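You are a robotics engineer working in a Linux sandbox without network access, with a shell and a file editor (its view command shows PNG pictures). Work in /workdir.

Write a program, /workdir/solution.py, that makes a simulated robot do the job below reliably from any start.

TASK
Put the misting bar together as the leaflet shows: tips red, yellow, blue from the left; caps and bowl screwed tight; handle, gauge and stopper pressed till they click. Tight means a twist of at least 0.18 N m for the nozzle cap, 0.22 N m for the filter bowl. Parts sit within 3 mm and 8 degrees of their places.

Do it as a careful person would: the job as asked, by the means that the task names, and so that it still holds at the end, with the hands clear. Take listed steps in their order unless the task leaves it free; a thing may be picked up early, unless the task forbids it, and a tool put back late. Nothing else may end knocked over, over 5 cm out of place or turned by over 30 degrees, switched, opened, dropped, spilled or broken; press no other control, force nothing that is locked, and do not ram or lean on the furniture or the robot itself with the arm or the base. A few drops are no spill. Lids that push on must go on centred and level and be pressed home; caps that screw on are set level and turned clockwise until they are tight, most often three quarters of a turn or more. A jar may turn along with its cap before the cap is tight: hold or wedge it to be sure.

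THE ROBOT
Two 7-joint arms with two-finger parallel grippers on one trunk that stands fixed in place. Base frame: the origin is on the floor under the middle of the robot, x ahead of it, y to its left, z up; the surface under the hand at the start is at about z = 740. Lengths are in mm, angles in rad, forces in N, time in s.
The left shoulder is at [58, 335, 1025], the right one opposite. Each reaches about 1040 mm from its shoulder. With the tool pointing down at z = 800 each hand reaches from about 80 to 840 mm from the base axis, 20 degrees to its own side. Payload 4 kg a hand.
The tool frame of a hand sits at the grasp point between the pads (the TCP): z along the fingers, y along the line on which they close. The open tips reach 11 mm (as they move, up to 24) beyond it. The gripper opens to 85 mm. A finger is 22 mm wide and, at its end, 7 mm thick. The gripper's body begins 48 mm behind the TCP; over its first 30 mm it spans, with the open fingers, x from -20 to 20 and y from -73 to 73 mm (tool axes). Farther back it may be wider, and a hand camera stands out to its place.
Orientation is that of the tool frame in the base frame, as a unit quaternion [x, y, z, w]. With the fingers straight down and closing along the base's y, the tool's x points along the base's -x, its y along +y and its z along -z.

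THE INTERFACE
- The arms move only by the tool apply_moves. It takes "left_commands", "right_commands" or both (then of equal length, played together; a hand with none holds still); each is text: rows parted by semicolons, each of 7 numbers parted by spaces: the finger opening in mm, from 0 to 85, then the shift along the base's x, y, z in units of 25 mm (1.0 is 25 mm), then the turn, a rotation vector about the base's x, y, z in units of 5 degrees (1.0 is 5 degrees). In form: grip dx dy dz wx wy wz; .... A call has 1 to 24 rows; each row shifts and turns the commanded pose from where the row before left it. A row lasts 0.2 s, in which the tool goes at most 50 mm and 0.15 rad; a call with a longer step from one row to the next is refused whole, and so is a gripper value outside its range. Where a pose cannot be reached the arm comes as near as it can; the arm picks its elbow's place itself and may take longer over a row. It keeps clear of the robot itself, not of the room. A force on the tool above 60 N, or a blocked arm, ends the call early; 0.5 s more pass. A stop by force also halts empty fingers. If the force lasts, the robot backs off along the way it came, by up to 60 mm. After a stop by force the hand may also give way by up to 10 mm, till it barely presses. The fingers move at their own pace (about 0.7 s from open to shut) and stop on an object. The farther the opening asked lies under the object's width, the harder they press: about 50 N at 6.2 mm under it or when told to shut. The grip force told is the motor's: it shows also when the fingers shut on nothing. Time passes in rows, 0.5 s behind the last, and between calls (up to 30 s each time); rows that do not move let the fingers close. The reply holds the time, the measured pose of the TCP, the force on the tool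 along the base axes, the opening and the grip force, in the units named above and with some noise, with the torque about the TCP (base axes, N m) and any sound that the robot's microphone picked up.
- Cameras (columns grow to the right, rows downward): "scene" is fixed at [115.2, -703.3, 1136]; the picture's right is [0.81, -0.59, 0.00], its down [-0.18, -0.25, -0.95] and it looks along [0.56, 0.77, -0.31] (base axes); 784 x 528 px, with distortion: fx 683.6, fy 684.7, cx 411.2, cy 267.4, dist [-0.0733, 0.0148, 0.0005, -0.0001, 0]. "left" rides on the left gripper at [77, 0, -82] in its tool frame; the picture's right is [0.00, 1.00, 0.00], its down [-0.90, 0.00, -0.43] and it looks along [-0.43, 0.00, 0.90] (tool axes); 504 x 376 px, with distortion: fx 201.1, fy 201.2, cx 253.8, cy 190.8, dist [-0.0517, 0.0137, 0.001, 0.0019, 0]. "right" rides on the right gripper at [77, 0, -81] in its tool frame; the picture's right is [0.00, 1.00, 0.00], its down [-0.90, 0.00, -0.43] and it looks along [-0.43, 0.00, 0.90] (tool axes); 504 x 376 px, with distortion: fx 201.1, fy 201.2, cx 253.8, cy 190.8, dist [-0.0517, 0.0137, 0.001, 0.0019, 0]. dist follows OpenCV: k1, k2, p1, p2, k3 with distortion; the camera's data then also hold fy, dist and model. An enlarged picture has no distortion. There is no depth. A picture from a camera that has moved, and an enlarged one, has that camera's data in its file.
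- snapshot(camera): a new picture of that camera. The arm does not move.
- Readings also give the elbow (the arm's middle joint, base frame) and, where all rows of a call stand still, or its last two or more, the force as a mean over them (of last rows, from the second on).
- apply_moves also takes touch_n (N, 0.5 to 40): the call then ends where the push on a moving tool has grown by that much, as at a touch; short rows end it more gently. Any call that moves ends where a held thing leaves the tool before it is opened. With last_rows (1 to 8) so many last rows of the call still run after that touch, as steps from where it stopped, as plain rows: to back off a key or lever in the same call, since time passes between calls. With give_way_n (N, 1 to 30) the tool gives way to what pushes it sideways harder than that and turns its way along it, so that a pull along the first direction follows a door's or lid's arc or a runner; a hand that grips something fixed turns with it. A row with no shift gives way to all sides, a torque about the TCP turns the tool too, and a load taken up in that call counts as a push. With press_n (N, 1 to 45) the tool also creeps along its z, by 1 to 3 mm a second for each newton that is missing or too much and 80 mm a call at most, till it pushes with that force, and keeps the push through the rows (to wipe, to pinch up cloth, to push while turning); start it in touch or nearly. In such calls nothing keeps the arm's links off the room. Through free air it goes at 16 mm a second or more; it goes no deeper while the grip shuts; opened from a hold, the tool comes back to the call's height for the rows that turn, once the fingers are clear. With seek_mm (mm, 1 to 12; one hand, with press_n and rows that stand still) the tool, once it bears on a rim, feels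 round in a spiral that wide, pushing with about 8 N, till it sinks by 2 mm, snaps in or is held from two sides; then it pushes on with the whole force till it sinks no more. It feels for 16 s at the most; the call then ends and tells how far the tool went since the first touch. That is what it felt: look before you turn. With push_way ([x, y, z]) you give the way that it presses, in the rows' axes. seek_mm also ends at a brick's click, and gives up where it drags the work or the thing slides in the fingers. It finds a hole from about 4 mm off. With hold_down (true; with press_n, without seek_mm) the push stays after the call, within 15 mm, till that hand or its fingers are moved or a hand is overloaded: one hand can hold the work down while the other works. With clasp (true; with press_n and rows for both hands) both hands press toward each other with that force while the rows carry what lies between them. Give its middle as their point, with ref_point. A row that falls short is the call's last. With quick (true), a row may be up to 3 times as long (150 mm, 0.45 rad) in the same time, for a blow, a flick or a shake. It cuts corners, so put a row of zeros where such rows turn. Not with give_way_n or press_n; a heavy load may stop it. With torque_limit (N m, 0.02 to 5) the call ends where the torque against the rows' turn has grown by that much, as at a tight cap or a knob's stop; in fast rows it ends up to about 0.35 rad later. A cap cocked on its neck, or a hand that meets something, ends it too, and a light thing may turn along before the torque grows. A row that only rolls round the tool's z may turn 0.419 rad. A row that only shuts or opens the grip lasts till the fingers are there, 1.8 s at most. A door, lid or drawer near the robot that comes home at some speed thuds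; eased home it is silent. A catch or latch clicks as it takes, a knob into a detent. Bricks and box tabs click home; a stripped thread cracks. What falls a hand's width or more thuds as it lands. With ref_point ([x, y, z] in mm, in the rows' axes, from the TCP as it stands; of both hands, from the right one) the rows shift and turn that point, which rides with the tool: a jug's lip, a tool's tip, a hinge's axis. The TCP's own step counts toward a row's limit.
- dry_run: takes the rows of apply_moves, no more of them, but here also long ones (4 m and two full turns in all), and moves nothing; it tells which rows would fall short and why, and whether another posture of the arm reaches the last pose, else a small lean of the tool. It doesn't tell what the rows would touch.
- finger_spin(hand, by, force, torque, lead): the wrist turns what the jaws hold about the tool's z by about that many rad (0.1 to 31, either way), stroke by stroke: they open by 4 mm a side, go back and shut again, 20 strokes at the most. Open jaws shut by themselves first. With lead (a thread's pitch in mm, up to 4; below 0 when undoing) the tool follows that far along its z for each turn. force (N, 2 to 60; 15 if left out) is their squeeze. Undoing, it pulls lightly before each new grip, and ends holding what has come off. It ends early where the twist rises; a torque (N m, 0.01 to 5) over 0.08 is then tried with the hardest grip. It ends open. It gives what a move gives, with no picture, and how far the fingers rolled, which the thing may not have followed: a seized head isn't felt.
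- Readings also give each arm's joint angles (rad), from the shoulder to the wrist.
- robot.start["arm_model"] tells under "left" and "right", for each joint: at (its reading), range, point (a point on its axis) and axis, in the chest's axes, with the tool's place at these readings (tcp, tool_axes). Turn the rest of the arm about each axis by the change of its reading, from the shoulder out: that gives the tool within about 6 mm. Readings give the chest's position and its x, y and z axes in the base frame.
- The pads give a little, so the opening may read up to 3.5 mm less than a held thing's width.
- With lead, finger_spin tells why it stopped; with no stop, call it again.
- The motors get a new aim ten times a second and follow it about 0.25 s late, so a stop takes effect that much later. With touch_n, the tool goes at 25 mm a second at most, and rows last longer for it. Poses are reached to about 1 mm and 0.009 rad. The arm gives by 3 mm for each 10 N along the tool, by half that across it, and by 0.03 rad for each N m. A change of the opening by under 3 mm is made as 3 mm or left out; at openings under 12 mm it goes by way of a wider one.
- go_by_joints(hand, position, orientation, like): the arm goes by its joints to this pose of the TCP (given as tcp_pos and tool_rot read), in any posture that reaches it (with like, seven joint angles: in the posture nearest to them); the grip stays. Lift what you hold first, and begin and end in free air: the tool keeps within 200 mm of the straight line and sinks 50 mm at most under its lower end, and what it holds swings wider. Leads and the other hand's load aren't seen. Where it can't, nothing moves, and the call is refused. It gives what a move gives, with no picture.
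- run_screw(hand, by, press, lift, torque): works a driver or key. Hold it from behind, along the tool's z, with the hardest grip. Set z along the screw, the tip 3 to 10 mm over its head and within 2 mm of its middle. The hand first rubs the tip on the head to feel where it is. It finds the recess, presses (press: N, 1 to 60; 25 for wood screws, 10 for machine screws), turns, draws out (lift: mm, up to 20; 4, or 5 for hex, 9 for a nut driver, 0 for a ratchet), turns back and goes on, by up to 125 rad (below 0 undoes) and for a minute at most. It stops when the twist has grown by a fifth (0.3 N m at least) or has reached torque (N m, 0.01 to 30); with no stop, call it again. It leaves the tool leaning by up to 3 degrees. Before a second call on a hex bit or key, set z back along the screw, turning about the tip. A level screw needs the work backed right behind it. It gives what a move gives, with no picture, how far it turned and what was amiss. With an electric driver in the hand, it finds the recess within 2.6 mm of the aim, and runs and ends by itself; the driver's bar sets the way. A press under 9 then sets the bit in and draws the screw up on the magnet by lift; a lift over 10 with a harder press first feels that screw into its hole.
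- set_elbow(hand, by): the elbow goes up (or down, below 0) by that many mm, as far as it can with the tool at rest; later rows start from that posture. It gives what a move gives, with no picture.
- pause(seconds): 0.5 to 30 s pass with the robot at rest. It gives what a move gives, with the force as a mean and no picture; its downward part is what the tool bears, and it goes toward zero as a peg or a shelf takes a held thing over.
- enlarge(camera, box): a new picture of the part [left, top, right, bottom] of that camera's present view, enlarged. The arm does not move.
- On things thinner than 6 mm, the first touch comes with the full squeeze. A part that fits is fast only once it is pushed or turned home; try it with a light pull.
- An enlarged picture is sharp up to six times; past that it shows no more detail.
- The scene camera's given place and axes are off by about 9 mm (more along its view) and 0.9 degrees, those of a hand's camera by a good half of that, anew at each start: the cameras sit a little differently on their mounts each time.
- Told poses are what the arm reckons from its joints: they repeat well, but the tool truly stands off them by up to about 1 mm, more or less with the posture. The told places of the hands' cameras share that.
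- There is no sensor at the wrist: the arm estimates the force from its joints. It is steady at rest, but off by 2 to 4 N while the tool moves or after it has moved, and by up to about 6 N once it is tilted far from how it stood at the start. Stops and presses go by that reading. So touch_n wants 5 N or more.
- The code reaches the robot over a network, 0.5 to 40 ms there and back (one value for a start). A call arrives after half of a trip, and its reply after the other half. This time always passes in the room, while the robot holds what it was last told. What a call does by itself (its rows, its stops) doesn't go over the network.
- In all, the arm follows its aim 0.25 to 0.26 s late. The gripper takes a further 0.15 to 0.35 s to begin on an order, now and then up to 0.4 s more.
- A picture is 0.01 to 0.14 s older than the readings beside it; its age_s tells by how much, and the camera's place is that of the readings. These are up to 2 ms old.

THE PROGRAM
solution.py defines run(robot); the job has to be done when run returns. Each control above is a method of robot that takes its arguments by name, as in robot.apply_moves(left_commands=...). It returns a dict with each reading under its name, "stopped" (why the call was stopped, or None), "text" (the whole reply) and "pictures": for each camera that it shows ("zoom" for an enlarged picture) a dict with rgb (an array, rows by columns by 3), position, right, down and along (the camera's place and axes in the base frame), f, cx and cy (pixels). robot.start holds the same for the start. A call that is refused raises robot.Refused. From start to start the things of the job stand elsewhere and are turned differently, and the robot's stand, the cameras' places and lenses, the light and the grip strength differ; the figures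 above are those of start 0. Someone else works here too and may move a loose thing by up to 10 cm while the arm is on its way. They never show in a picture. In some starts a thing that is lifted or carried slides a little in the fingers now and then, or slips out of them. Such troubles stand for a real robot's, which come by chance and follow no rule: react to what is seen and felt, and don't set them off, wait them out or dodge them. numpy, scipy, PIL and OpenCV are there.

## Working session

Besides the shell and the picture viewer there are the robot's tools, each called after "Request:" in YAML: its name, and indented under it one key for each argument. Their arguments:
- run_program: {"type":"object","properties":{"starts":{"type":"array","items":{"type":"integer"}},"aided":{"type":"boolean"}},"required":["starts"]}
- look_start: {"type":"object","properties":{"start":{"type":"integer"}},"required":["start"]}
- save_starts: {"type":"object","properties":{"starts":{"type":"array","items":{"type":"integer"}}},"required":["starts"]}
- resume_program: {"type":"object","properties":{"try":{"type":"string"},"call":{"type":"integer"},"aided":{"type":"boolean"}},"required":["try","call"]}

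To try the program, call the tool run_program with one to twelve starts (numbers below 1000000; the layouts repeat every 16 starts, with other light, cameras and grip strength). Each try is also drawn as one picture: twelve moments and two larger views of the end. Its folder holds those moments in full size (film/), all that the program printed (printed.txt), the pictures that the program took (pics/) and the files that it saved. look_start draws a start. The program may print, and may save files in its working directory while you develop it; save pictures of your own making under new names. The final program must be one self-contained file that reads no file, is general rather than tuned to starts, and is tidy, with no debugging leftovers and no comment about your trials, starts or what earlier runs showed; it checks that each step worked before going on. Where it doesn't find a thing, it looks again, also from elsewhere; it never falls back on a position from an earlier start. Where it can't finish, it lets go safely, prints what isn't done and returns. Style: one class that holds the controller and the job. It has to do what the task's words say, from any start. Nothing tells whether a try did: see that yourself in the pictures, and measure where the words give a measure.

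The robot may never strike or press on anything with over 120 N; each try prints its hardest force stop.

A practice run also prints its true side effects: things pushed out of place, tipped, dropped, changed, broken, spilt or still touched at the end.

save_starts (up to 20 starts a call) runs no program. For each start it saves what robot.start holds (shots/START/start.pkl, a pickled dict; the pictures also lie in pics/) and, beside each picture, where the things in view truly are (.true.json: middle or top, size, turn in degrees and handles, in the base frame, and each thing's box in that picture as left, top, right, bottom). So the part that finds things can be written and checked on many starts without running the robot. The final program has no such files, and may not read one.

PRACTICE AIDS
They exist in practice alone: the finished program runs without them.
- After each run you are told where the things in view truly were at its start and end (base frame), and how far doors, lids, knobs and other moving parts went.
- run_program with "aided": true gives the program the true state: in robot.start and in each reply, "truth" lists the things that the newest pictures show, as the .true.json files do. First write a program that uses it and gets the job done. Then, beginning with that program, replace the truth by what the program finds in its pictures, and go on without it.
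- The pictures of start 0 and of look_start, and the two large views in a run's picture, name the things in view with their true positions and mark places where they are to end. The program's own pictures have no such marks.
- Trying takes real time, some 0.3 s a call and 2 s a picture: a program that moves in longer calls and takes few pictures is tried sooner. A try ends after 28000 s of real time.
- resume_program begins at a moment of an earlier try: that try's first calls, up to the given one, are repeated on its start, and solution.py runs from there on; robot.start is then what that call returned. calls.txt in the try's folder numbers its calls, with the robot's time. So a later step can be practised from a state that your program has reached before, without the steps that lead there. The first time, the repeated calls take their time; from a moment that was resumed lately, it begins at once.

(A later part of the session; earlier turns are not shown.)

```bash
cd /workdir; cat dev/e6.py; cat t7.py; cat t12.py; cat t10.py; cat t1.py; cat mont.py; cat pq.py
```

```text
def unit(v): v=np.array(v,float); return v/np.linalg.norm(v)
def toolR(z,x):
    z=unit(z); x=np.array(x,float); x=unit(x-z*(x@z)); return np.stack([x,np.cross(z,x),z],1)
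def both(d,P,R):
    r={h:d.rows(h,[P[0],P[1]*s,P[2]],R,85) for h,s in (('left',1),('right',-1))}; n=max(map(len,r.values()))
    for h in r: r[h]+=['85 0 0 0 0 0 0']*(n-len(r[h]))
    d.call('apply_moves',left_commands=';'.join(r['left']),right_commands=';'.join(r['right'])); print(d.pos('left'),d.pos('right'),d.st['left_joint angles'],d.st['right_joint angles'])
def survey(d):
    for P,R in (((450,400,1080),DOWN),((500,130,1080),DOWN),((700,280,1060),ry(-15)@DOWN)):
        both(d,P,R)
        for h in ('left','right'):
            d.snap(h,'wide')
            for y in (0,105):
                for x in (0,152,304): d.zoom(h,[x,y,x+200,y+149],'tile')
def still(d,h,tag='rest',n=2,**kw): return cmd(d,h,[(d.grip[h],0,0,0)]*n,tag,**kw)
def where(d,h,name,xy):
    d.snap(h); c=[t for t in d.last['truth'] if name in t['name']]; c.sort(key=lambda t:np.hypot(*(np.array(t['centre'][:2])-xy))); return c[0]
def top_pick(d,h,name,xy,top,depth,w,g,R=DOWN,carry=900,lift=45):
    z=top-depth+tipz(w)
    d.move(h,[*xy,max(z+60,carry)],R,w+14); d.move(h,[*xy,z+30],R); t=where(d,h,name,xy); print(t)
    if np.hypot(*(np.array(t['centre'][:2])-xy))>3: xy=t['centre'][:2]; d.move(h,[*xy,z+30],R)
    d.move(h,[*xy,z],R,step=15); cmd(d,h,[(g,0,0,0)],'close'); zoomat(d,h,[*xy,top-depth/2],70,'closed')
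    d.move(h,[*xy,z+20],R,step=lift); show(d,h); d.move(h,[*xy,carry],R); return z
def lower(d,h,mm,step=4,touch=6):
    n=int(mm/step)
    while n>0:
        r=cmd(d,h,[(d.grip[h],0,0,-step)]*min(n,24),'down',touch_n=touch); n-=24
        if r['stopped']: break
def release(d,h,g): cmd(d,h,[(g,0,0,0)],'open'); cmd(d,h,[(g,0,0,20)]*3,'up')
N3=np.array([593.4,-84.7]);FI=np.array([582.4,280.8]);GA=np.array([586.8,138.8]);VA=np.array([584.8,205.9]);DR=np.array([595.2,-145.0])
def screw(d,h,name,near,w,g,strip,lim=.35):
    for i in range(5):
        cmd(d,h,[(g,0,0,0)],'shut')
        r=cmd(d,h,[(g,0,0,0,0,0,-12)]*24,'roll',press_n=4,torque_limit=lim); zoomat(d,h,near,70); truth(d,name,near)
        if r['stopped']: break
        cmd(d,h,[(w+14,0,0,0)],'open'); cmd(d,h,[(w+14,0,0,0,0,0,18)]*16,'back')
    still(d,h); y=[]
    cmd(d,h,[(w+14,0,0,0)],'open'); cmd(d,h,[(w+14,0,0,0,0,0,10)]*int((i*0+9)),'back'); still(d,h); zoomat(d,h,near,70); truth(d,name,near); cmd(d,h,[(g,0,0,0)],'shut')
    for i in range(6): cmd(d,h,[(g,0,0,0,0,0,-4),(g,0,0,0),(g,0,0,0)],'fine'); zoomat(d,h,near,70); truth(d,name,near)
    for i in range(strip): cmd(d,h,[(0,0,0,0,0,0,-6),(0,0,0,0),(0,0,0,0)],'hard'); zoomat(d,h,near,70); truth(d,name,near)
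def capx(d):
    h='right'
    z=top_pick(d,h,'strainer',(383,-138),768,9,17,14); d.move(h,[*N3,900],DOWN); d.move(h,[*N3,z+48+24],DOWN); lower(d,h,40); release(d,h,35)
    z=top_pick(d,h,'blue',(611,-242),764,11,13,9); d.move(h,[*N3,900],DOWN); d.move(h,[*N3,z+70+12],DOWN); lower(d,h,40); release(d,h,35)
    z=top_pick(d,h,'cap',(434,-225),765,16,33,28,rz(10)@DOWN); d.move(h,[*N3,900],rz(10)@DOWN); d.move(h,[*N3,z+64+34],rz(10)@DOWN); lower(d,h,60); zoomat(d,h,[*N3,820],70); truth(d,'cap',[*N3,820])
    screw(d,h,'cap',[*N3,820],33,28,10); release(d,h,50); zoomat(d,h,[*N3,820],70); truth(d,'cap',[*N3,820])
def push(d,h,name,near,fs=(15,25,35,45)):
    for f in fs:
        r=still(d,h,'press %d'%f,5,press_n=f,push_way=[0,0,-1]); zoomat(d,h,near,70); truth(d,name,near)
def tilt_pick(d,h,P,a,theta,w,g,clear=1.5,cam=1,carry=920):
    a=unit([a[0],a[1],0]); t=np.radians(theta); z=np.array([0,0,-1])*np.cos(t)-a*np.sin(t); R=toolR(z,-a*cam)
    reach=min(14,(P[2]-740-clear-11*np.sin(t))/np.cos(t)); T=np.array(P)+z*(reach-tipz(w)); print('reach',reach)
    d.move(h,[*T[:2],carry],R,w+12); d.move(h,T+[0,0,40],R); zoomat(d,h,P,80); d.move(h,T,R,step=5,touch_n=8); cmd(d,h,[(g,0,0,0)],'close'); zoomat(d,h,P,80)
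    d.move(h,[*T[:2],carry],R); return T,R
def ringx(d,g=44):
    h='left'; R=rz(20)@DOWN
    z=top_pick(d,h,'ring',(706,384),778,6,48.8,g,R,lift=4); d.move(h,[*FI,900],R); d.move(h,[*FI,z+55],R); zoomat(d,h,[*FI,820],80); truth(d,'ring',[*FI,820]); print('seat at',z+21.7); lower(d,h,40,2); zoomat(d,h,[*FI,805],80); truth(d,'ring',[*FI,820]); release(d,h,60);zoomat(d,h,[*FI,805],80); truth(d,'ring',[*FI,820])
def bowlx(d):
    h='left'; ringx(d); R=rz(20)@DOWN
    z=top_pick(d,h,'cartr',(441,227),798,16,27.4,23,R,carry=920); d.move(h,[*FI,920],R); d.move(h,[*FI,z+92],R); lower(d,h,40); release(d,h,45)
    foot=np.array([461,587,765.]); a=rz(-10)[:,0]; P=foot+a*40
    d.move(h,[500,500,930],rz(90)@DOWN,62); d.move(h,[*P[:2],900],rz(170)@DOWN); d.move(h,[*P[:2],764-12+tipz(46)],rz(170)@DOWN,step=25); cmd(d,h,[(41,0,0,0)],'close'); z=d.pos(h)[2]; d.move(h,[*P[:2],800],rz(170)@DOWN)
    d.move(h,[540,530,800],rz(20)@DOWN,ang=.1); zoomat(d,h,d.pos(h),120); truth(d,'bowl',P); d.move(h,[540,530,z+8],rz(20)@DOWN); lower(d,h,16,2); release(d,h,62); d.move(h,[540,530,900],rz(110)@DOWN)
    t=where(d,h,'bowl',[540,530]); print(t); c=np.array(t['centre'],float); c[2]=764; a=rz(t['yaw']-90)[:,0]; print(a)
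    P=c+a*22; foot=c-a*38+[0,0,.7]; a=unit(P-foot); d.move(h,[540,530,900],rz(t['yaw']-90)@DOWN)
    T,R=tilt_pick(d,h,P,a,50,46,41,carry=900); zoomat(d,h,d.pos(h),120); truth(d,'bowl',P)
    W=Rot.from_rotvec(unit(np.cross(a,[0,0,1]))*np.arccos(a[2])).as_matrix(); R2=W@R; off=W@(T-foot)
    d.move(h,[540,500,990],R2); R2=rz(-90)@R2; off=rz(-90)@off; d.move(h,np.r_[FI,890]+off,R2); zoomat(d,h,[*FI,870],140); truth(d,'bowl',P); d.move(h,np.r_[FI,830]+off,R2,step=15); print('off',off); lower(d,h,40); zoomat(d,h,[*FI,830],140); truth(d,'bowl',P)
    cmd(d,h,[(62,0,0,0)],'open'); d.move(h,d.pos(h)+[0,0,70],R2); d.move(h,[*FI,940],rz(110)@DOWN); d.move(h,[*FI,940],rz(210)@DOWN); d.move(h,[*FI,940],rz(290)@DOWN); zoomat(d,h,[*FI,840],140); truth(d,'bowl',P)
    d.move(h,[*FI,878-22+tipz(46)],step=20); screw(d,h,'bowl',[*FI,840],46,41,10); release(d,h,62)
def clickx(d):
    h='left'; R=rz(20)@DOWN
    z=top_pick(d,h,'gauge',(493,350),782,15,42,0,R,carry=950); d.move(h,[*GA,950],rz(7)@DOWN); d.move(h,[*GA,z+72],rz(7)@DOWN); lower(d,h,40); push(d,h,'gauge',[*GA,820],(15,22,28,34)); release(d,h,60); cmd(d,h,[(0,0,0,0)]); lower(d,h,80); push(d,h,'gauge',[*GA,820],(35,45)); cmd(d,h,[(30,0,0,40)]*2)
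    foot=np.array([479.5,268,747.4]); a=rz(15)[:,0]; P=foot+a*24; R=rz(15)@DOWN
    z=top_pick(d,h,'stopper',P[:2],755,13,15,10,R,carry=830); d.move(h,[480,350,830],rz(105)@DOWN);  d.move(h,[470,400,830],rz(195)@DOWN); d.move(h,[470,400,z+8],rz(195)@DOWN); lower(d,h,16,2); release(d,h,35)
    t=where(d,h,'stopper',[470,400]); print(t); c=np.array(t['centre'],float); c[2]=747.4; a=rz(t['yaw']+176)[:,0]; P=c+a*7; foot=c-a*16
    T,R=tilt_pick(d,h,P,a,50,14.8,0,carry=870); zoomat(d,h,d.pos(h),60); truth(d,'stopper',P)
    W=Rot.from_rotvec(unit(np.cross(a,[0,0,1]))*np.arccos(a[2])).as_matrix(); R2=W@R; off=W@(T-foot)
    d.move('right',[400,-500,1050]); d.move(h,[480,100,950],R2); R2=rz(-90)@R2; off=rz(-90)@off; d.move(h,[500,0,950],R2); R2=rz(-70)@R2; off=rz(-70)@off
    d.move(h,np.r_[DR,880]+off,R2); d.move(h,np.r_[DR,812]+off,R2); zoomat(d,h,[*DR,815],60); truth(d,'stopper',P); print('off',off); lower(d,h,40,2); push(d,h,'stopper',[*DR,815],(10,))
    release(d,h,30); d.move(h,[450,200,1000],rz(20)@DOWN); h='right'; d.move(h,[*DR,880],DOWN,0); lower(d,h,80); push(d,h,'stopper',[*DR,815],(15,22,30,38,45)); cmd(d,h,[(30,0,0,40)]*2)
def handlex(d):
    h='left'; R=rz(-147.5+90+180)@DOWN
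    d.move(h,[600,220,950],rz(60)@DOWN); z=top_pick(d,h,'handle',(785.3,223.1),755,11,15.6,0,R,carry=830); d.move(h,[700,205,900],R); R=rz(181.8)@DOWN; d.move(h,[*VA,900],R); d.move(h,[*VA,z+72],R); zoomat(d,h,[*VA,810],80); print('foot at stem top at',z+63.5); lower(d,h,40,2); push(d,h,'handle',[*VA,810],(10,16,22,28,34)); release(d,h,30); zoomat(d,h,[*VA,820],80); truth(d,'handle',[*VA,820])
    d.move(h,[*VA,860],rz(91.8)@DOWN,0); lower(d,h,40); push(d,h,'handle',[*VA,810],(35,45)); cmd(d,h,[(30,0,0,40)]*2)

def ringy(d,depth,g,yaw,dx=0):
    h='left'; R=rz(yaw)@DOWN; xy=np.array([706,384.])+R[:2,0]*dx; z=778-depth+tipz(49); X=[706,384,776]
    d.move(h,[*xy,880],R,62); d.move(h,[*xy,z+25],R); d.move(h,[*xy,z],R,step=5,touch_n=6); show(d,h,'at'); cmd(d,h,[(g,0,0,0)],'close'); zoomat(d,h,X,70); truth(d,'ring',X)
    for i in range(4): cmd(d,h,[(g,0,0,2+i*2)],'lift'); zoomat(d,h,X,70); truth(d,'ring',X)
    d.move(h,[*xy,880],R); show(d,h,'lift'); d.move(h,[*FI,880],R); show(d,h,'lift'); zoomat(d,h,[*FI,860],80); truth(d,'ring',X)
    d.move(h,[*(FI+R[:2,0]*dx),z+42],R); lower(d,h,40,2); zoomat(d,h,[*FI,805],80); truth(d,'ring',X); release(d,h,60); zoomat(d,h,[*FI,805],80); truth(d,'ring',X)
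def run(robot):
    sys.stdout=open('log.txt','w',buffering=1); s=int(os.getcwd().split('start')[-1]); d=Dev(robot)
    P={16:(12,45,20),32:(12,47.5,20),48:(12,0,20),64:(9,45,87),80:(12,45,87),96:(6,47.5,87)}
    ringy(d,*P[s]) if s in P else survey(d)
import sys; sys.path.insert(0,'dev')
from vis0 import *
from mont import mont
np.set_printoptions(precision=2,suppress=True,linewidth=170)
run='005_start0'; I=np.eye(3)
M={'right':np.r_[5.3,.6,-3,np.radians([.4,.27,.3])],'left':np.r_[.45,1.43,0,np.radians([.21,.46,-.5])]}
FL=np.diag([1,-1,-1.])
def strainer(q): return [(0,0),(q[0],0),(q[1],q[2]),(q[1],q[3],0),(q[4],q[3]),(q[4],q[5]-.8),(q[4]-.8,q[5]),(q[6]+.8,q[5]),(q[6],q[5]-.8),(q[6],q[3],0),(0,q[3])]
def tip(q): return [(0,0),(q[0],0),(q[1],q[2]),(q[1],q[3],0),(q[4],q[3]),(q[4],q[5]),(q[6],q[5],0),(q[6],q[7]),(q[8],24),(0,24)]
def cap(q): return [(q[5],0,0),(q[0],0),(q[0],q[1],0),(q[2],q[1],0),(q[2],q[6]-.8),(q[2]-.8,q[6]),(q[3]+.8,q[6]),(q[3],q[6]-.8),(q[3],q[4],0),(q[5],q[4],0)]
def cart(q): return [(q[1],0),(q[0],0),(q[0],q[2]),(q[0]-.3,q[2]+.1,0),(q[0]-.3,58-q[2]-.1,0),(q[0],58-q[2]),(q[0],57.4),(q[0]-.6,58),(q[1]+q[3],58),(q[1],58-q[3])]
def gauge(q): return [(0,0),(q[0],0),(q[1],q[2]),(q[1],q[3],0),(q[4],q[3]),(q[4],42),(q[5],42),(q[6],42),(0,42)]
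def stopper(q): return [(0,0),(q[0],0),(q[1],q[2]),(q[1],q[3],0),(q[4],q[3]),(q[4],32-q[5]),(q[4]-q[5],32),(0,32)]
def bowl(q): return [(q[1],0),(q[0]-1,0),(q[0],1),(q[0],q[2]),(q[3],q[2],0),(q[3],q[4]),(0,q[4]),(0,q[2],0),(q[1],q[2],0)]
def seal(q): return [(q[1],1),(q[1]+1,0),(q[0]-1,0),(q[0],1),(q[0],3),(q[0]-1,4),(q[1]+1,4),(q[1],3)]
def head(q): return [(0,-50),(q[0],-50,0),(q[0],-q[1]),(q[2],-q[1],0),(q[2],-1.5),(q[2]-1.5,0),(q[3],0,0),(q[3],q[4]),(q[5],q[6]),(0,q[6])]
def lie(yaw,t=90): return axisframe([np.sin(np.radians(t))*np.cos(np.radians(yaw)),np.sin(np.radians(t))*np.sin(np.radians(yaw)),np.cos(np.radians(t))])
jobs={
'strainer':(strainer,[3.5,5,2.5,18,8.5,28,4],[((24,25),[543,-130,740],0,0),((32,33),[383,-138,740],0,0)]),
'tip':(tip,[1.8,3.3,3.5,7,9,9.5,6.3,21,4],[((26,27),[645,-151,764],0,180),((28,29),[611,-242,740],0,0),((34,),[615,6,752],0,0)]),
'cap':(cap,[16.3,19,16,7.3,20,11.5,25],[((30,31),[434,-225,740],0,0)]),
'cart':(cart,[13.2,6,3,1],[((72,73),[441,227,740],0,0)]),
'gauge':(gauge,[3,4.5,3,25,21,19,2],[((78,79),[493,350,740],0,0)]),
'stopper':(stopper,[2.3,3.7,3,16,7.5,1],[((80,81),[479,268,747.5],14,90)]),
'bowl':(bowl,[25,21,17,22,76],[((74,75),[461,587,765],-10,91)]),
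'seal':(seal,[24.3,19.5],[((70,71),[706,384,774],0,0)]),
'head':(head,[25,12,19.5,5.5,14,3.5,18],[((68,69),[582,290,812],0,0)]),
}
ims=[]
for name in sys.argv[1:] or jobs:
    fn,q0,inst=jobs[name]; x0=list(q0); sg=[.7]*len(q0); PP=[]
    for ids,t,yaw,tilt in inst:
        ps=[load(run,i) for i in ids]; PP.append(ps)
        vs=[mkview(p,M[p['cam']]) for p in ps]; uvs=[shift(v,lathe(fn(q0)),lie(yaw,tilt),np.array(t,float),60 if name!='head' else 120) for v in vs]
        t1=tri(vs,uvs) if len(vs)>1 else atz(vs[0],uvs[0],t[2]); print(name,t,t1)
        x0+=list(t1)+[yaw,tilt]; sg+=[3,3,3]+([5,2] if 0<tilt<180 else [1e-3,1e-3])
    def build(x):
        n=len(q0); return [(p,M[p['cam']],fn(x[:n]),lie(*x[n+5*j+3:n+5*j+5]),x[n+5*j:n+5*j+3]) for j,ps in enumerate(PP) for p in ps]
    x,sd=devfit(build,x0,sg,(12,8,6,4,3,3))
    print(x[:len(q0)],x[len(q0):]); print('  sd',sd[:len(q0)])
    for p,m,pr,R,t in build(x)[:4 if name=='tip' else 2]: ims.append(draw(mkview(p,m),[(lathe(pr),R,t)]))
mont(ims,'v/a.png',4)
import sys; sys.path.insert(0,'dev')
from vis0 import *
from mont import mont
np.set_printoptions(precision=2,suppress=True,linewidth=170)
M={'right':np.r_[5.47,.57,-4.5,np.radians([.43,.24,-1.06])],'left':np.r_[.45,1.43,0,np.radians([.21,.46,-.5])]}
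# block: (cy, z0, z1, hx0, hy0, hx1, hy1)
def corners(b):
    cy,z0,z1,a0,b0,a1,b1=b
    return np.array([[sx*a,cy+sy*bb,z] for z,a,bb in((z0,a0,b0),(z1,a1,b1)) for sx,sy in((1,1),(-1,1),(-1,-1),(1,-1))])
ED=[(i,(i+1)%4) for i in range(4)]+[(4+i,4+(i+1)%4) for i in range(4)]+[(i,i+4) for i in range(4)]
def ins(B,X):
    o=np.zeros(X.shape[:-1],bool)
    for cy,z0,z1,a0,b0,a1,b1 in B:
        t=(X[...,2]-z0)/(z1-z0); o|=(t>0)&(t<1)&(abs(X[...,0])<a0+t*(a1-a0)-.05)&(abs(X[...,1]-cy)<b0+t*(b1-b0)-.05)
    return o
def outl(B,eye):
    ids=[]
    for k,b in enumerate(B):
        C=corners(b)
        for i,j in ED:
            L=np.linalg.norm(C[i]-C[j]); n=max(1,int(L/.7))
            for t in (np.arange(n)+.5)/n:
                if min(t,1-t)*L>.8: ids.append((k,i,j,t))
    ids=np.array(ids); X,T=pts(B,ids)
    hid=ins(B,X[:,None]+unit(eye-X)[:,None]*(60*np.linspace(.07,1,50)**2)[:,None]).any(1)
    return ids[~hid]
def pts(B,ids):
    C=np.array([corners(b) for b in B]); k,i,j=ids[:,:3].astype(int).T
    return C[k,i]+ids[:,3:]*(C[k,j]-C[k,i]),unit(C[k,j]-C[k,i])
def fit(ps,fn,x0,sig,reaches):
    x=np.array(x0,float);x0=x.copy();sig=np.array(sig,float); vs=[mkview(p,M.get(p['cam'],np.zeros(6))) for p in ps]
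    def model(x,i): return fn(x[7+2*len(ps):]),turn([0,0,np.radians(x[3])]),x[:3]
    for reach in reaches:
        MM=[]
        for i,v in enumerate(vs):
            B,R,t=model(x,i); ids=outl(B,R.T@(v.eye-t)); X,T=pts(B,ids); uv=project(v,X@R.T+t)+x[7+2*i:9+2*i]; nrm=unit((project(v,(X+.1*T)@R.T+t)+x[7+2*i:9+2*i]-uv)[:,::-1]*[1,-1])
            off,st=edges(v,uv,nrm,reach); k=st>0; MM.append(((uv+nrm*off[:,None])[k],nrm[k],ids[k],np.sqrt(np.minimum(st[k],15)/15)))
        def res(x):
            o=[]
            for i,(v,(uv,nrm,ids,w)) in enumerate(zip(vs,MM)):
                B,R,t=model(x,i); o.append(w*((project(v,pts(B,ids)[0]@R.T+t)+x[7+2*i:9+2*i]-uv)*nrm).sum(1))
            return np.concatenate(o)
        for it in range(3):
            r=res(x); J=np.stack([(res(x+np.eye(len(x))[i]*1e-3)-r)/1e-3 for i in range(len(x))],1); w=1/(1+(r/(reach*.3))**2)/9
            H=J.T@(J*w[:,None])+np.diag(1/sig**2); x=x-np.linalg.solve(H,J.T@(w*r)+(x-x0)/sig**2)
    print(np.median(abs(r)),x[:4],x[7:7+2*len(ps)],x[7+2*len(ps):])
    ims=[]
    for i,v in enumerate(vs):
        B,R,t=model(x,i); X=pts(B,outl(B,R.T@(v.eye-t)))[0]; uv=project(v,X@R.T+t)+x[7+2*i:9+2*i]; c=uv.mean(0).astype(int); s=3; W=75 if fn is stem else 100
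        im=cv2.resize(np.pad(v.rgb,((W,W),(W,W),(0,0)))[c[1]:c[1]+2*W,c[0]:c[0]+2*W],None,fx=s,fy=s,interpolation=cv2.INTER_CUBIC)
        for u in (uv-c+W+.5)*s-.5: cv2.circle(im,(int(u[0]*16),int(u[1]*16)),12,(0,255,0),-1,cv2.LINE_AA,4)
        ims.append(im)
    return ims
def stem(q): return [(0,-q[0],-q[1],q[2],q[3],q[2],q[3]),(0,-q[1],0,q[2],q[3],q[4],q[5])]
def handle(q): return [(0,0,q[0],q[1],q[2],q[1],q[2])]+[(s*(q[3]+q[4])/2,q[5],19,q[6],(q[4]-q[3])/2,q[6],(q[4]-q[3])/2) for s in(1,-1)]
ps=[load('005_start0',i) for i in (38,42,58,62,68)]
vs=[mkview(p,M['left']) for p in ps]
top=[(264/.8,172/.8),((868-627)/.8,102/.8),((1516-1254)/.8,182/.8),((2149-1881)/.8,157/.8),((683-627)/.8,(588-421)/.8)]
t=tri(vs,top); print(t)
n=len(ps)
ims=fit(ps,stem,list(t)+[1.7,0,0,0]+[*np.concatenate([np.array(u)-project(v,t) for u,v in zip(top,vs)])]+[10,3.5,4,2.8,2.8,1.2],[3,3,3,3,1,1,1]+[3]*2*n+[2,1,1,1,1,1],(8,6,4,3,3,3))
ps=[load('005_start0',i) for i in (76,77,89)]
vs=[mkview(p,M.get(p['cam'],np.zeros(6))) for p in ps]; t=np.array([786,223,740.])
off=[np.array(u)-project(v,t+[0,0,15]) for u,v in zip([((2076-1881)/.8,(583-421)/.8),(190/.8,(1014-843)/.8),((935-627)/.8,(1042-843)/.8)],vs)]; print(off)
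ims+=fit(ps,handle,list(t)+[-148,0,0,0]+[*np.concatenate(off)]+[15,8,10,10,26,6,4],[3,3,.01,3,1,1,1]+[5,5,5,5,50,50]+[2]*7,(8,6,4,3,3,3))
mont(ims,'v/a.png',4,.7)
import sys; sys.path.insert(0,'dev')
from vis0 import *
from mont import mont
M={'right':np.r_[5.47,.57,-4.5,np.radians([.43,.24,-1.06])],'left':np.r_[.45,1.43,0,np.radians([.21,.46,-.5])]}
def rect(v,z,x0,x1,y0,y1,res):
    X,Y=np.meshgrid(np.arange(x1,x0,-res),np.arange(y1,y0,-res),indexing='ij')
    uv=project(v,np.stack([X,Y,0*X+z],-1)).astype(np.float32)
    im=cv2.remap(v.rgb,uv[...,0],uv[...,1],cv2.INTER_CUBIC)
    for x in range(int(np.ceil(x0/50))*50,x1,50):
        r=int((x1-x)/res); cv2.line(im,(0,r),(im.shape[1],r),(0,255,0),1); cv2.putText(im,str(x),(2,r-2),0,.4,(255,255,0))
    for y in range(int(np.ceil(y0/50))*50,y1,50):
        c=int((y1-y)/res); cv2.line(im,(c,0),(c,im.shape[0]),(0,255,0),1); cv2.putText(im,str(y),(c+2,12),0,.4,(255,255,0))
    return im
if __name__=='__main__':
    a=mkview(load('005_start0',67),M['left']); b=mkview(load('005_start0',23),M['right'])
    mont([rect(a,752,520,950,-100,450,.6),rect(b,758,520,950,-350,200,.6)],'v/a.png',2)
import pickle,json,glob
import sys
for s in map(int,sys.argv[1:]):
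    th={}
    for c in ['scene','left','right']:
        d=json.load(open(f'shots/{s}/pics/000_{c}.true.json'))
        for t in d['things']:
            th[(t['name'],tuple(t['centre']))]=t
    st=pickle.load(open(f'shots/{s}/start.pkl','rb'))
    print('START',s,st['left_tcp_pos'],st['right_tcp_pos'],st['pictures']['scene']['position'],st['pictures']['scene']['along'], st['chest position'])
    for k in sorted(th):
        t=th[k]
        print('   %-18s'%t['name'],[int(v) for v in t['centre']],int(t['yaw']),t['tilt'],[int(v) for v in t['foot_top_z']], {a:b for a,b in t.items() if a not in('name','centre','yaw','tilt','foot_top_z','size','box')} or '')
import sys
from PIL import Image
def mont(files,out,cols=2,scale=1.0):
    ims=[Image.open(f).convert('RGB') if isinstance(f,str) else Image.fromarray(f) for f in files]
    w=max(i.width for i in ims);h=max(i.height for i in ims)
    rows=(len(ims)+cols-1)//cols
    M=Image.new('RGB',(w*cols,h*rows))
    for k,i in enumerate(ims): M.paste(i,((k%cols)*w,(k//cols)*h))
    if scale!=1: M=M.resize((int(M.width*scale),int(M.height*scale)),Image.LANCZOS)
    M.save(out)
if __name__=='__main__':
    mont(sys.argv[4:],sys.argv[1],int(sys.argv[2]),float(sys.argv[3]))
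import sys,re
for f in sys.argv[2:]:
    print('==',f); out=''
    for l in open(f'runs/{f}/log.txt'):
        m=re.match(r'\s+(.*?) t ([\d.]+) pos \[(.*?)\] F \[(.*?)\] T \[(.*?)\] open ([\d.]+) ([\d.]+) \| stop: (.*?) \|(.*)',l)
        if m and re.search(sys.argv[1],m[1]):
            out+='\n%s z%s Fz%s Tz%s o%s/%s %s %s'%(m[1],m[3].split(', ')[2],m[4].split(', ')[2],m[5].split(', ')[2],m[6],m[7],'' if m[8]=='None' else m[8][11:17]+m[8].split('):')[-1][:22],' '.join(re.findall(r'heard: [\w ,]+',m[9]))); last=True
        elif m: last=False
        elif l.startswith('    truth') and last:
            t=eval(l[10:]); out+=t and ' -> %s yaw%d t%d %s'%([int(v) for v in t['centre'][:2]],t['yaw'],t['tilt'],int(t['foot_top_z'][0])) or ''
        elif 'left the tool' in l: out+='\nLOST '+l[:40]
    print(out)
```

```bash
cd /workdir; python3 t1.py 0 1 2 3 4 5 6 7 | sed 's/  */ /g' | cut -c1-90; cat shots/0/pics/000_scene.true.json | head -c 1500
```

```text
START 0 [418.9, 190.3, 1104.3] [489.5, -234.8, 1031.7] [ 115.2 -703.3 1136. ] [ 0.5575 0.7
 blue spray tip [611, -242, 752] -110 0 [740, 764] 
 drain stopper [495, 272, 747] -161 90 [740, 755] 
 filter bowl [499, 581, 764] 80 91 [738, 790] 
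 filter cartridge [441, 227, 769] 106 0 [740, 798] 
 green spray tip [699, -103, 770] -88 0 [758, 782] 
 nozzle cap [434, -225, 752] 179 0 [740, 765] 
 nozzle cap [485, 52, 752] -56 0 [740, 765] 
 nozzle cap [667, -343, 752] -79 0 [740, 765] 
 nozzle strainer [383, -138, 754] -40 0 [740, 768] 
 nozzle strainer [543, -130, 754] -3 0 [740, 768] 
 nozzle strainer [856, -126, 754] 141 0 [740, 768] 
 pressure gauge [493, 350, 761] -75 0 [740, 782] 
 red spray tip [645, -151, 752] -160 180 [740, 764] 
 sealing ring [706, 384, 776] -93 0 [774, 778] 
 valve handle [786, 223, 749] -148 0 [740, 759] 
 yellow spray tip [615, 6, 764] -42 0 [752, 776] 
START 1 [442.1, 125.8, 1101.1] [461.5, -289.0, 1088.0] [ 561.7 -573.3 1646.2] [ 0.1143 0.5
 blue spray tip [798, -373, 752] -105 0 [740, 764] 
 drain stopper [936, -91, 747] 58 90 [740, 755] 
 filter bowl [764, 351, 764] 25 91 [738, 790] 
 filter cartridge [500, 196, 769] -177 0 [740, 798] 
 nozzle cap [536, -403, 752] -51 0 [740, 765] 
 nozzle cap [624, -338, 752] 11 0 [740, 765] 
 nozzle cap [879, 4, 752] 9 0 [740, 765] 
 nozzle strainer [731, -88, 754] 29 0 [740, 768] 
 nozzle strainer [827, 187, 754] 110 0 [740, 768] 
 nozzle strainer [828, -26, 754] 21 0 [740, 768] 
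 pressure gauge [486, 454, 761] -167 0 [740, 782] 
 red spray tip [659, -288, 748] 106 102 [735, 761] 
 sealing ring [722, 216, 776] -72 0 [774, 778] 
 valve handle [543, -72, 749] -132 0 [740, 759] 
 yellow spray tip [753, -136, 752] 116 0 [740, 764] 
START 2 [376.2, 11.1, 1028.9] [468.0, -417.7, 1104.5] [ 12.7 -745.2 1410.2] [ 0.5868 0.545
 blue spray tip [665, -525, 752] 88 0 [740, 764] 
 drain stopper [701, -238, 747] 136 90 [740, 755] 
 filter bowl [541, 242, 764] 55 91 [738, 790] 
 filter cartridge [493, 52, 769] 114 0 [740, 798] 
 green spray tip [632, -347, 770] -99 0 [758, 782] 
 nozzle cap [468, -199, 752] -59 0 [740, 765] 
 nozzle cap [537, -427, 752] 3 0 [740, 765] 
 nozzle cap [735, -506, 752] -162 0 [740, 765] 
 nozzle strainer [440, -307, 754] -132 0 [740, 768] 
 nozzle strainer [457, -539, 754] -168 0 [740, 768] 
 nozzle strainer [772, -212, 754] 126 0 [740, 768] 
 pressure gauge [662, -91, 761] 170 0 [740, 782] 
 red spray tip [760, -424, 748] 82 102 [735, 761] 
 sealing ring [754, 4, 776] -91 0 [774, 778] 
 valve handle [648, -186, 749] 172 0 [740, 759] 
 yellow spray tip [765, -341, 752] -142 0 [740, 764] 
START 3 [493.4, 227.0, 1060.0] [418.0, -191.8, 1078.6] [ 407.6 -674.9 1484.7] [ 0.1918 0.7
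 blue spray tip [808, -315, 752] 54 0 [740, 764] 
 drain stopper [701, 70, 747] 29 90 [740, 755] 
 filter bowl [488, 331, 764] 71 91 [738, 790] 
 filter cartridge [563, 254, 769] 30 0 [740, 798] 
 gauge holder [756, 212, 758] -92 0 [740, 776] 
 nozzle cap [481, 53, 752] -99 0 [740, 765] 
 nozzle cap [536, -246, 752] -161 0 [740, 765] 
 nozzle cap [846, -151, 752] -127 0 [740, 765] 
 nozzle strainer [489, -144, 754] -41 0 [740, 768] 
 nozzle strainer [571, -329, 754] -48 0 [740, 768] 
 nozzle strainer [751, -10, 754] -52 0 [740, 768] 
 pressure gauge [768, 46, 761] 86 0 [740, 782] 
 red spray tip [596, -268, 748] -163 102 [735, 761] 
 sealing ring [758, 280, 776] -92 0 [774, 778] 
 valve handle [524, 163, 749] 58 0 [740, 759] 
 yellow spray tip [719, -51, 752] -169 0 [740, 764] 
START 4 [461.7, 286.8, 1078.0] [446.6, -109.0, 1110.9] [ 360.7 -811.3 1394.7] [ 0.1783 0.8
 blue spray tip [639, -360, 752] -102 0 [740, 764] 
 drain stopper [442, 159, 747] 7 90 [740, 755] 
 filter bowl [757, 406, 764] 146 91 [738, 790] 
 filter cartridge [520, 304, 769] 76 0 [740, 798] 
 gauge holder [644, 247, 758] -84 0 [740, 776] 
 nozzle cap [289, -178, 752] 88 0 [740, 765] 
 nozzle cap [350, -113, 752] -35 0 [740, 765] 
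 nozzle cap [459, -63, 752] -82 0 [740, 765] 
 nozzle strainer [483, -174, 754] -33 0 [740, 768] 
 nozzle strainer [489, 84, 753] 162 37 [736, 771] 
 nozzle strainer [730, 170, 754] 150 0 [740, 768] 
 pressure gauge [438, 64, 761] -161 0 [740, 782] 
 red spray tip [690, -325, 752] -16 0 [740, 764] 
 sealing ring [637, 314, 776] -84 0 [774, 778] 
 valve handle [719, 304, 749] 10 0 [740, 759] 
 yellow spray tip [764, -120, 752] -172 0 [740, 764] 
START 5 [490.3, 236.0, 1024.3] [421.0, -184.4, 1108.1] [ 202.6 -854.1 1805.9] [ 0.319 0.62
 blue spray tip [856, -215, 752] -146 0 [740, 764] 
 drain stopper [809, 62, 747] -129 90 [740, 755] 
 filter bowl [375, 186, 764] -141 91 [738, 790] 
 filter cartridge [471, 333, 769] 22 0 [740, 798] 
 gauge holder [710, 211, 758] -106 0 [740, 776] 
 nozzle cap [566, -348, 752] -146 0 [740, 765] 
 nozzle cap [624, -328, 752] 109 0 [740, 765] 
 nozzle cap [771, -384, 752] 64 0 [740, 765] 
 nozzle strainer [493, 14, 754] -77 0 [740, 768] 
 nozzle strainer [674, -273, 754] 127 0 [740, 768] 
 nozzle strainer [828, -152, 754] 24 0 [740, 768] 
 pressure gauge [491, 136, 761] 152 0 [740, 782] 
 red spray tip [693, -197, 752] 124 0 [740, 764] 
 sealing ring [729, 277, 776] -106 0 [774, 778] 
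 valve handle [553, 352, 749] 127 0 [740, 759] 
 yellow spray tip [682, -63, 752] 93 0 [740, 764] 
START 6 [453.1, 77.6, 1033.1] [471.9, -269.4, 1047.0] [ 176.3 954.7 1778.4] [ 0.3136 -0.64
 blue spray tip [793, -398, 752] 96 0 [740, 764] 
 drain stopper [663, 325, 747] 3 90 [740, 755] 
 filter bowl [614, 480, 764] -99 91 [738, 790] 
 filter cartridge [404, 76, 769] 162 0 [740, 798] 
 gauge holder [712, 187, 758] -78 0 [740, 776] 
 nozzle cap [544, -245, 752] 76 0 [740, 765] 
 nozzle cap [556, -348, 752] -101 0 [740, 765] 
 nozzle cap [712, -429, 752] 112 0 [740, 765] 
 nozzle strainer [534, -104, 754] 20 0 [740, 768] 
 nozzle strainer [739, -324, 754] -126 0 [740, 768] 
 nozzle strainer [760, 35, 754] 78 0 [740, 768] 
 pressure gauge [533, 284, 761] 121 0 [740, 782] 
 red spray tip [804, -251, 770] -78 0 [758, 782] 
 sealing ring [697, 253, 776] -78 0 [774, 778] 
 valve handle [459, -90, 749] 145 0 [740, 759] 
 yellow spray tip [666, -193, 764] -99 0 [752, 776] 
START 7 [451.5, 89.0, 1074.2] [432.2, -328.6, 1070.9] [ 441.1 -129. 1831.2] [ 0.1123 0.008
 blue spray tip [582, -401, 752] -90 0 [740, 764] 
 drain stopper [506, -252, 747] 156 90 [740, 755] 
 filter bowl [429, 53, 764] 23 91 [738, 790] 
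 filter cartridge [369, 254, 769] 44 0 [740, 798] 
 gauge holder [709, 80, 758] -85 0 [740, 776] 
 nozzle cap [380, -364, 752] 37 0 [740, 765] 
 nozzle cap [496, -353, 752] 122 0 [740, 765] 
 nozzle cap [671, -490, 752] -44 0 [740, 765] 
 nozzle strainer [481, -168, 754] 133 0 [740, 768] 
 nozzle strainer [652, -160, 754] -41 0 [740, 768] 
 nozzle strainer [776, -134, 754] 10 0 [740, 768] 
 pressure gauge [792, -26, 761] 121 0 [740, 782] 
 red spray tip [677, -322, 752] -8 0 [740, 764] 
 sealing ring [703, 148, 776] -85 0 [774, 778] 
 valve handle [563, 259, 749] 55 0 [740, 759] 
 yellow spray tip [760, -178, 752] -115 0 [740, 764] 
{"time_s": 0.0, "things": [{"name": "nozzle strainer", "centre": [543.0, -130.0, 754.0], "size": [18.0, 17.0, 28.0], "yaw": -3.0, "tilt": 0, "foot_top_z": [740.0, 768.0], "box": [409, 375, 423, 400]}, {"name": "nozzle strainer", "centre": [856.0, -126.0, 754.0], "size": [18.0, 17.0, 28.0], "yaw": 141.0, "tilt": 0, "foot_top_z": [740.0, 768.0], "box": [581, 311, 594, 332]}, {"name": "nozzle strainer", "centre": [383.0, -138.0, 754.0], "size": [18.0, 17.0, 28.0], "yaw": -40.0, "tilt": 0, "foot_top_z": [740.0, 768.0], "box": [287, 421, 305, 450]}, {"name": "red spray tip", "centre": [645.0, -151.0, 752.0], "size": [18.0, 18.0, 24.0], "yaw": -160.0, "tilt": 180, "foot_top_z": [740.0, 764.0], "box": [485, 362, 500, 381]}, {"name": "yellow spray tip", "centre": [615.0, 6.0, 764.0], "size": [18.0, 18.0, 24.0], "yaw": -42.0, "tilt": 0, "foot_top_z": [752.0, 776.0]}, {"name": "blue spray tip", "centre": [611.0, -242.0, 752.0], "size": [18.0, 18.0, 24.0], "yaw": -110.0, "tilt": 0, "foot_top_z": [740.0, 764.0], "box": [517, 398, 534, 420]}, {"name": "sealing ring", "centre": [706.0, 384.0, 776.0], "size": [49.0, 48.0, 4.0], "yaw": -93.0, "tilt": 0, "foot_top_z":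 [774.0, 778.0], "box": [307, 243, 333, 252]}, {"name": "filter cartridge", "centre": [441.0, 227.0, 769.0], "size": [28.0, 26.0, 58.0], "yaw": 106.0, "tilt": 0, "foot_top_z": [740.0, 798.0], "box": [204, 287, 227, 330]}, {"name": "nozzle cap", "centre": [434.0, -225.0, 752.0], "size": [34.0, 32.0, 25.0], "yaw": 179.0, "tilt": 0,
```

View /workdir/start0/pics/000_scene.png

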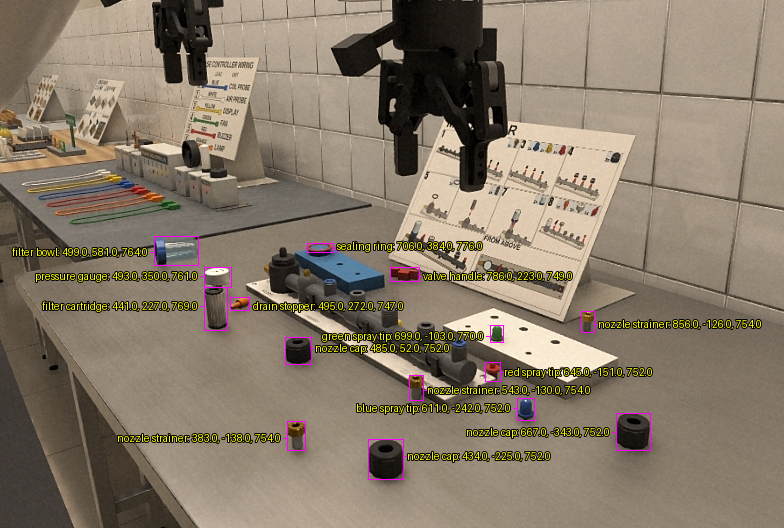

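```bash
cd /workdir; python3 t1.py 8 9 10 11 12 13 14 15 | sed 's/  */ /g' | grep -v -E ' 0 \[740, (768|765|798|782|759)\]' | cut -c1-70; r=runs/008_start116; python3 mont.py v/a.png 3 1 $r/p000.png $r/p014.png $r/p028.png $r/p007.png $r/p021.png $r/p035.png
```

```text
START 8 [447.1, 107.4, 1066.8] [398.2, -231.2, 1113.5] [ 327.9 952.6 1
 blue spray tip [621, -363, 748] 145 102 [735, 761] 
 drain stopper [475, 158, 747] -38 90 [740, 755] 
 filter bowl [368, 254, 764] 166 91 [738, 790] 
 gauge holder [706, 219, 758] -92 0 [740, 776] 
 red spray tip [564, -290, 752] 76 0 [740, 764] 
 sealing ring [709, 287, 776] -92 0 [774, 778] 
 yellow spray tip [620, -130, 750] 122 42 [734, 767] 
START 9 [418.6, 190.3, 1069.4] [423.6, -179.1, 1083.7] [ 603.7 -577.5 
 blue spray tip [756, -168, 752] 51 0 [740, 764] 
 drain stopper [517, 163, 747] -1 90 [740, 755] 
 filter bowl [484, 366, 764] 154 91 [738, 790] 
 red spray tip [736, -99, 764] -147 0 [752, 776] 
 sealing ring [749, 393, 776] -69 0 [774, 778] 
 yellow spray tip [818, 99, 752] 104 0 [740, 764] 
START 10 [464.8, 281.6, 1048.9] [452.5, -85.2, 1029.1] [ 267.7 -441.2 
 blue spray tip [608, -99, 752] 154 0 [740, 764] 
 drain stopper [563, 518, 747] 39 90 [740, 755] 
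 filter bowl [544, 634, 764] 76 91 [738, 790] 
 gauge holder [716, 462, 758] -92 0 [740, 776] 
 red spray tip [698, -8, 752] 47 0 [740, 764] 
 sealing ring [719, 530, 776] -92 0 [774, 778] 
 yellow spray tip [721, 130, 752] -109 0 [740, 764] 
START 11 [413.3, 353.5, 1081.1] [375.1, -27.3, 1020.6] [ 431.3 -531.9 
 blue spray tip [791, -157, 752] -68 0 [740, 764] 
 drain stopper [769, 382, 747] -169 90 [740, 755] 
 filter bowl [520, 508, 764] 13 91 [738, 790] 
 green spray tip [658, -60, 770] -97 0 [758, 782] 
 red spray tip [736, -144, 752] -159 0 [740, 764] 
 sealing ring [684, 400, 776] -84 0 [774, 778] 
 yellow spray tip [651, 34, 752] -155 0 [740, 764] 
START 12 [450.1, 96.4, 1032.5] [534.4, -434.3, 1041.9] [ 350. 758.8 14
 blue spray tip [642, -422, 752] -170 0 [740, 764] 
 drain stopper [526, 207, 747] -102 90 [740, 755] 
 filter bowl [832, 261, 764] 127 91 [738, 790] 
 green spray tip [707, -280, 770] -99 0 [758, 782] 
 red spray tip [600, -338, 752] -108 0 [740, 764] 
 sealing ring [829, 117, 776] -97 0 [774, 778] 
 yellow spray tip [677, -71, 764] -37 0 [752, 776] 
START 13 [471.2, 272.9, 1072.4] [434.9, -149.4, 1109.8] [ 507.5 -635.7
 blue spray tip [765, -194, 770] -86 0 [758, 782] 
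 drain stopper [770, 178, 747] -28 90 [740, 755] 
 filter bowl [647, 423, 764] 62 91 [738, 790] 
 gauge holder [745, 355, 758] -83 0 [740, 776] 
 red spray tip [634, -79, 764] -51 0 [752, 776] 
 sealing ring [737, 423, 776] -83 0 [774, 778] 
 yellow spray tip [741, 76, 752] 55 0 [740, 764] 
START 14 [443.9, 313.9, 1089.7] [372.8, -49.7, 1084.3] [ 477.3 -526.5 
 blue spray tip [701, -228, 752] 19 0 [740, 764] 
 drain stopper [598, 446, 747] -28 90 [740, 755] 
 filter bowl [431, 324, 764] 157 91 [738, 790] 
 green spray tip [661, 5, 770] -88 0 [758, 782] 
 red spray tip [813, -119, 748] 81 102 [733, 763] 
 sealing ring [694, 438, 776] -75 0 [774, 778] 
 yellow spray tip [746, 41, 752] 14 0 [740, 764] 
START 15 [450.2, 94.9, 1044.9] [481.9, -327.9, 1076.1] [ 79.7 -1101.5 
 blue spray tip [799, -448, 748] 39 102 [735, 761] 
 drain stopper [778, -20, 747] -169 90 [738, 756] 
 filter bowl [664, 301, 764] -29 91 [738, 790] 
 green spray tip [681, -330, 770] -104 0 [758, 782] 
 red spray tip [634, -384, 752] -161 20 [736, 767] 
 sealing ring [814, 153, 776] -82 0 [774, 778] 
 yellow spray tip [774, -200, 752] 140 0 [740, 764] 
```

View /workdir/v/a.png

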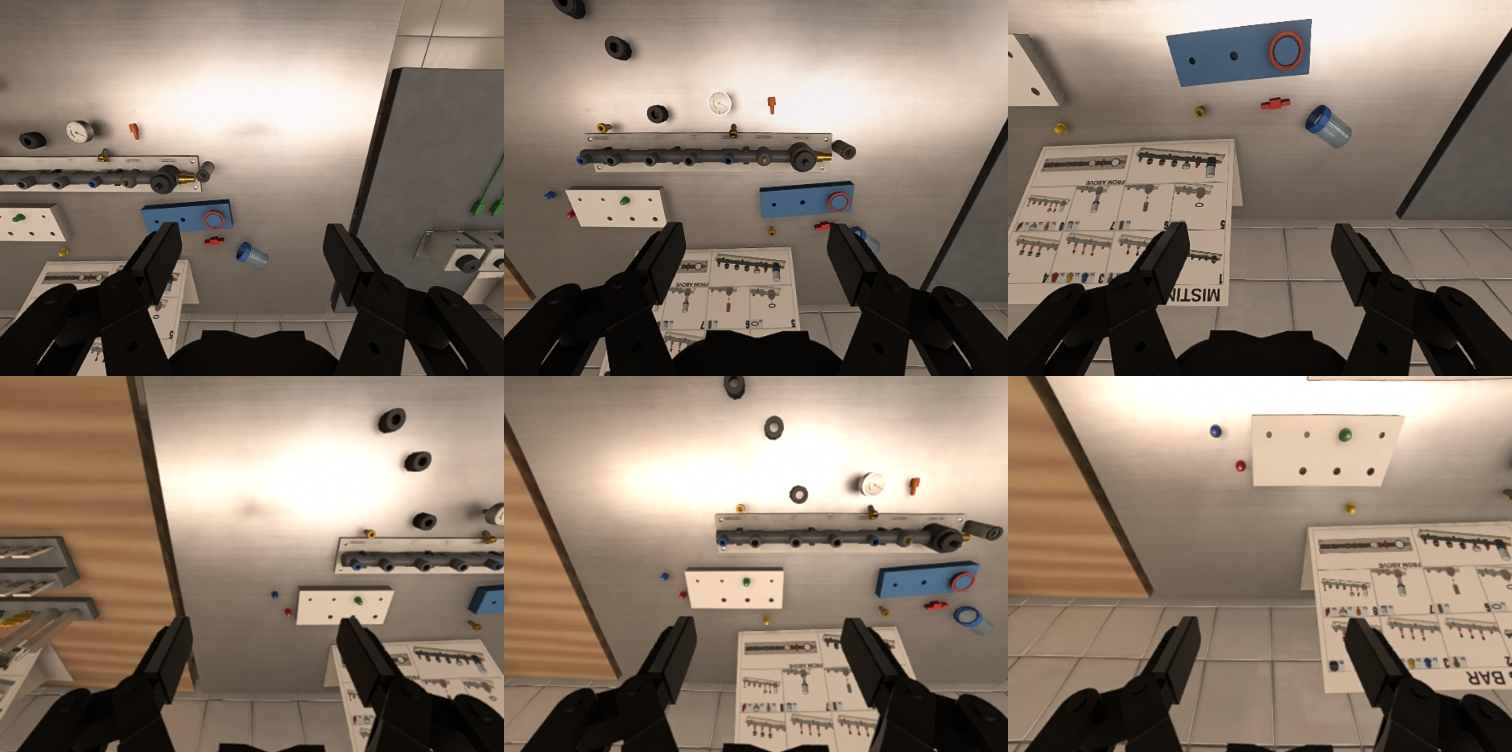

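```bash
cd /workdir; r=runs/008_start116; python3 mont.py v/a.png 3 1 $r/p01[5-9].png $r/p020.png; python3 mont.py v/b.png 4 0.85 $(for r in runs/008_start11[345] runs/009_start11[7-9] runs/009_start12[0-2]; do echo $r/p014.png $r/p021.png; done | tr ' ' '\n' | head -16)
```

```text
(no output)
```

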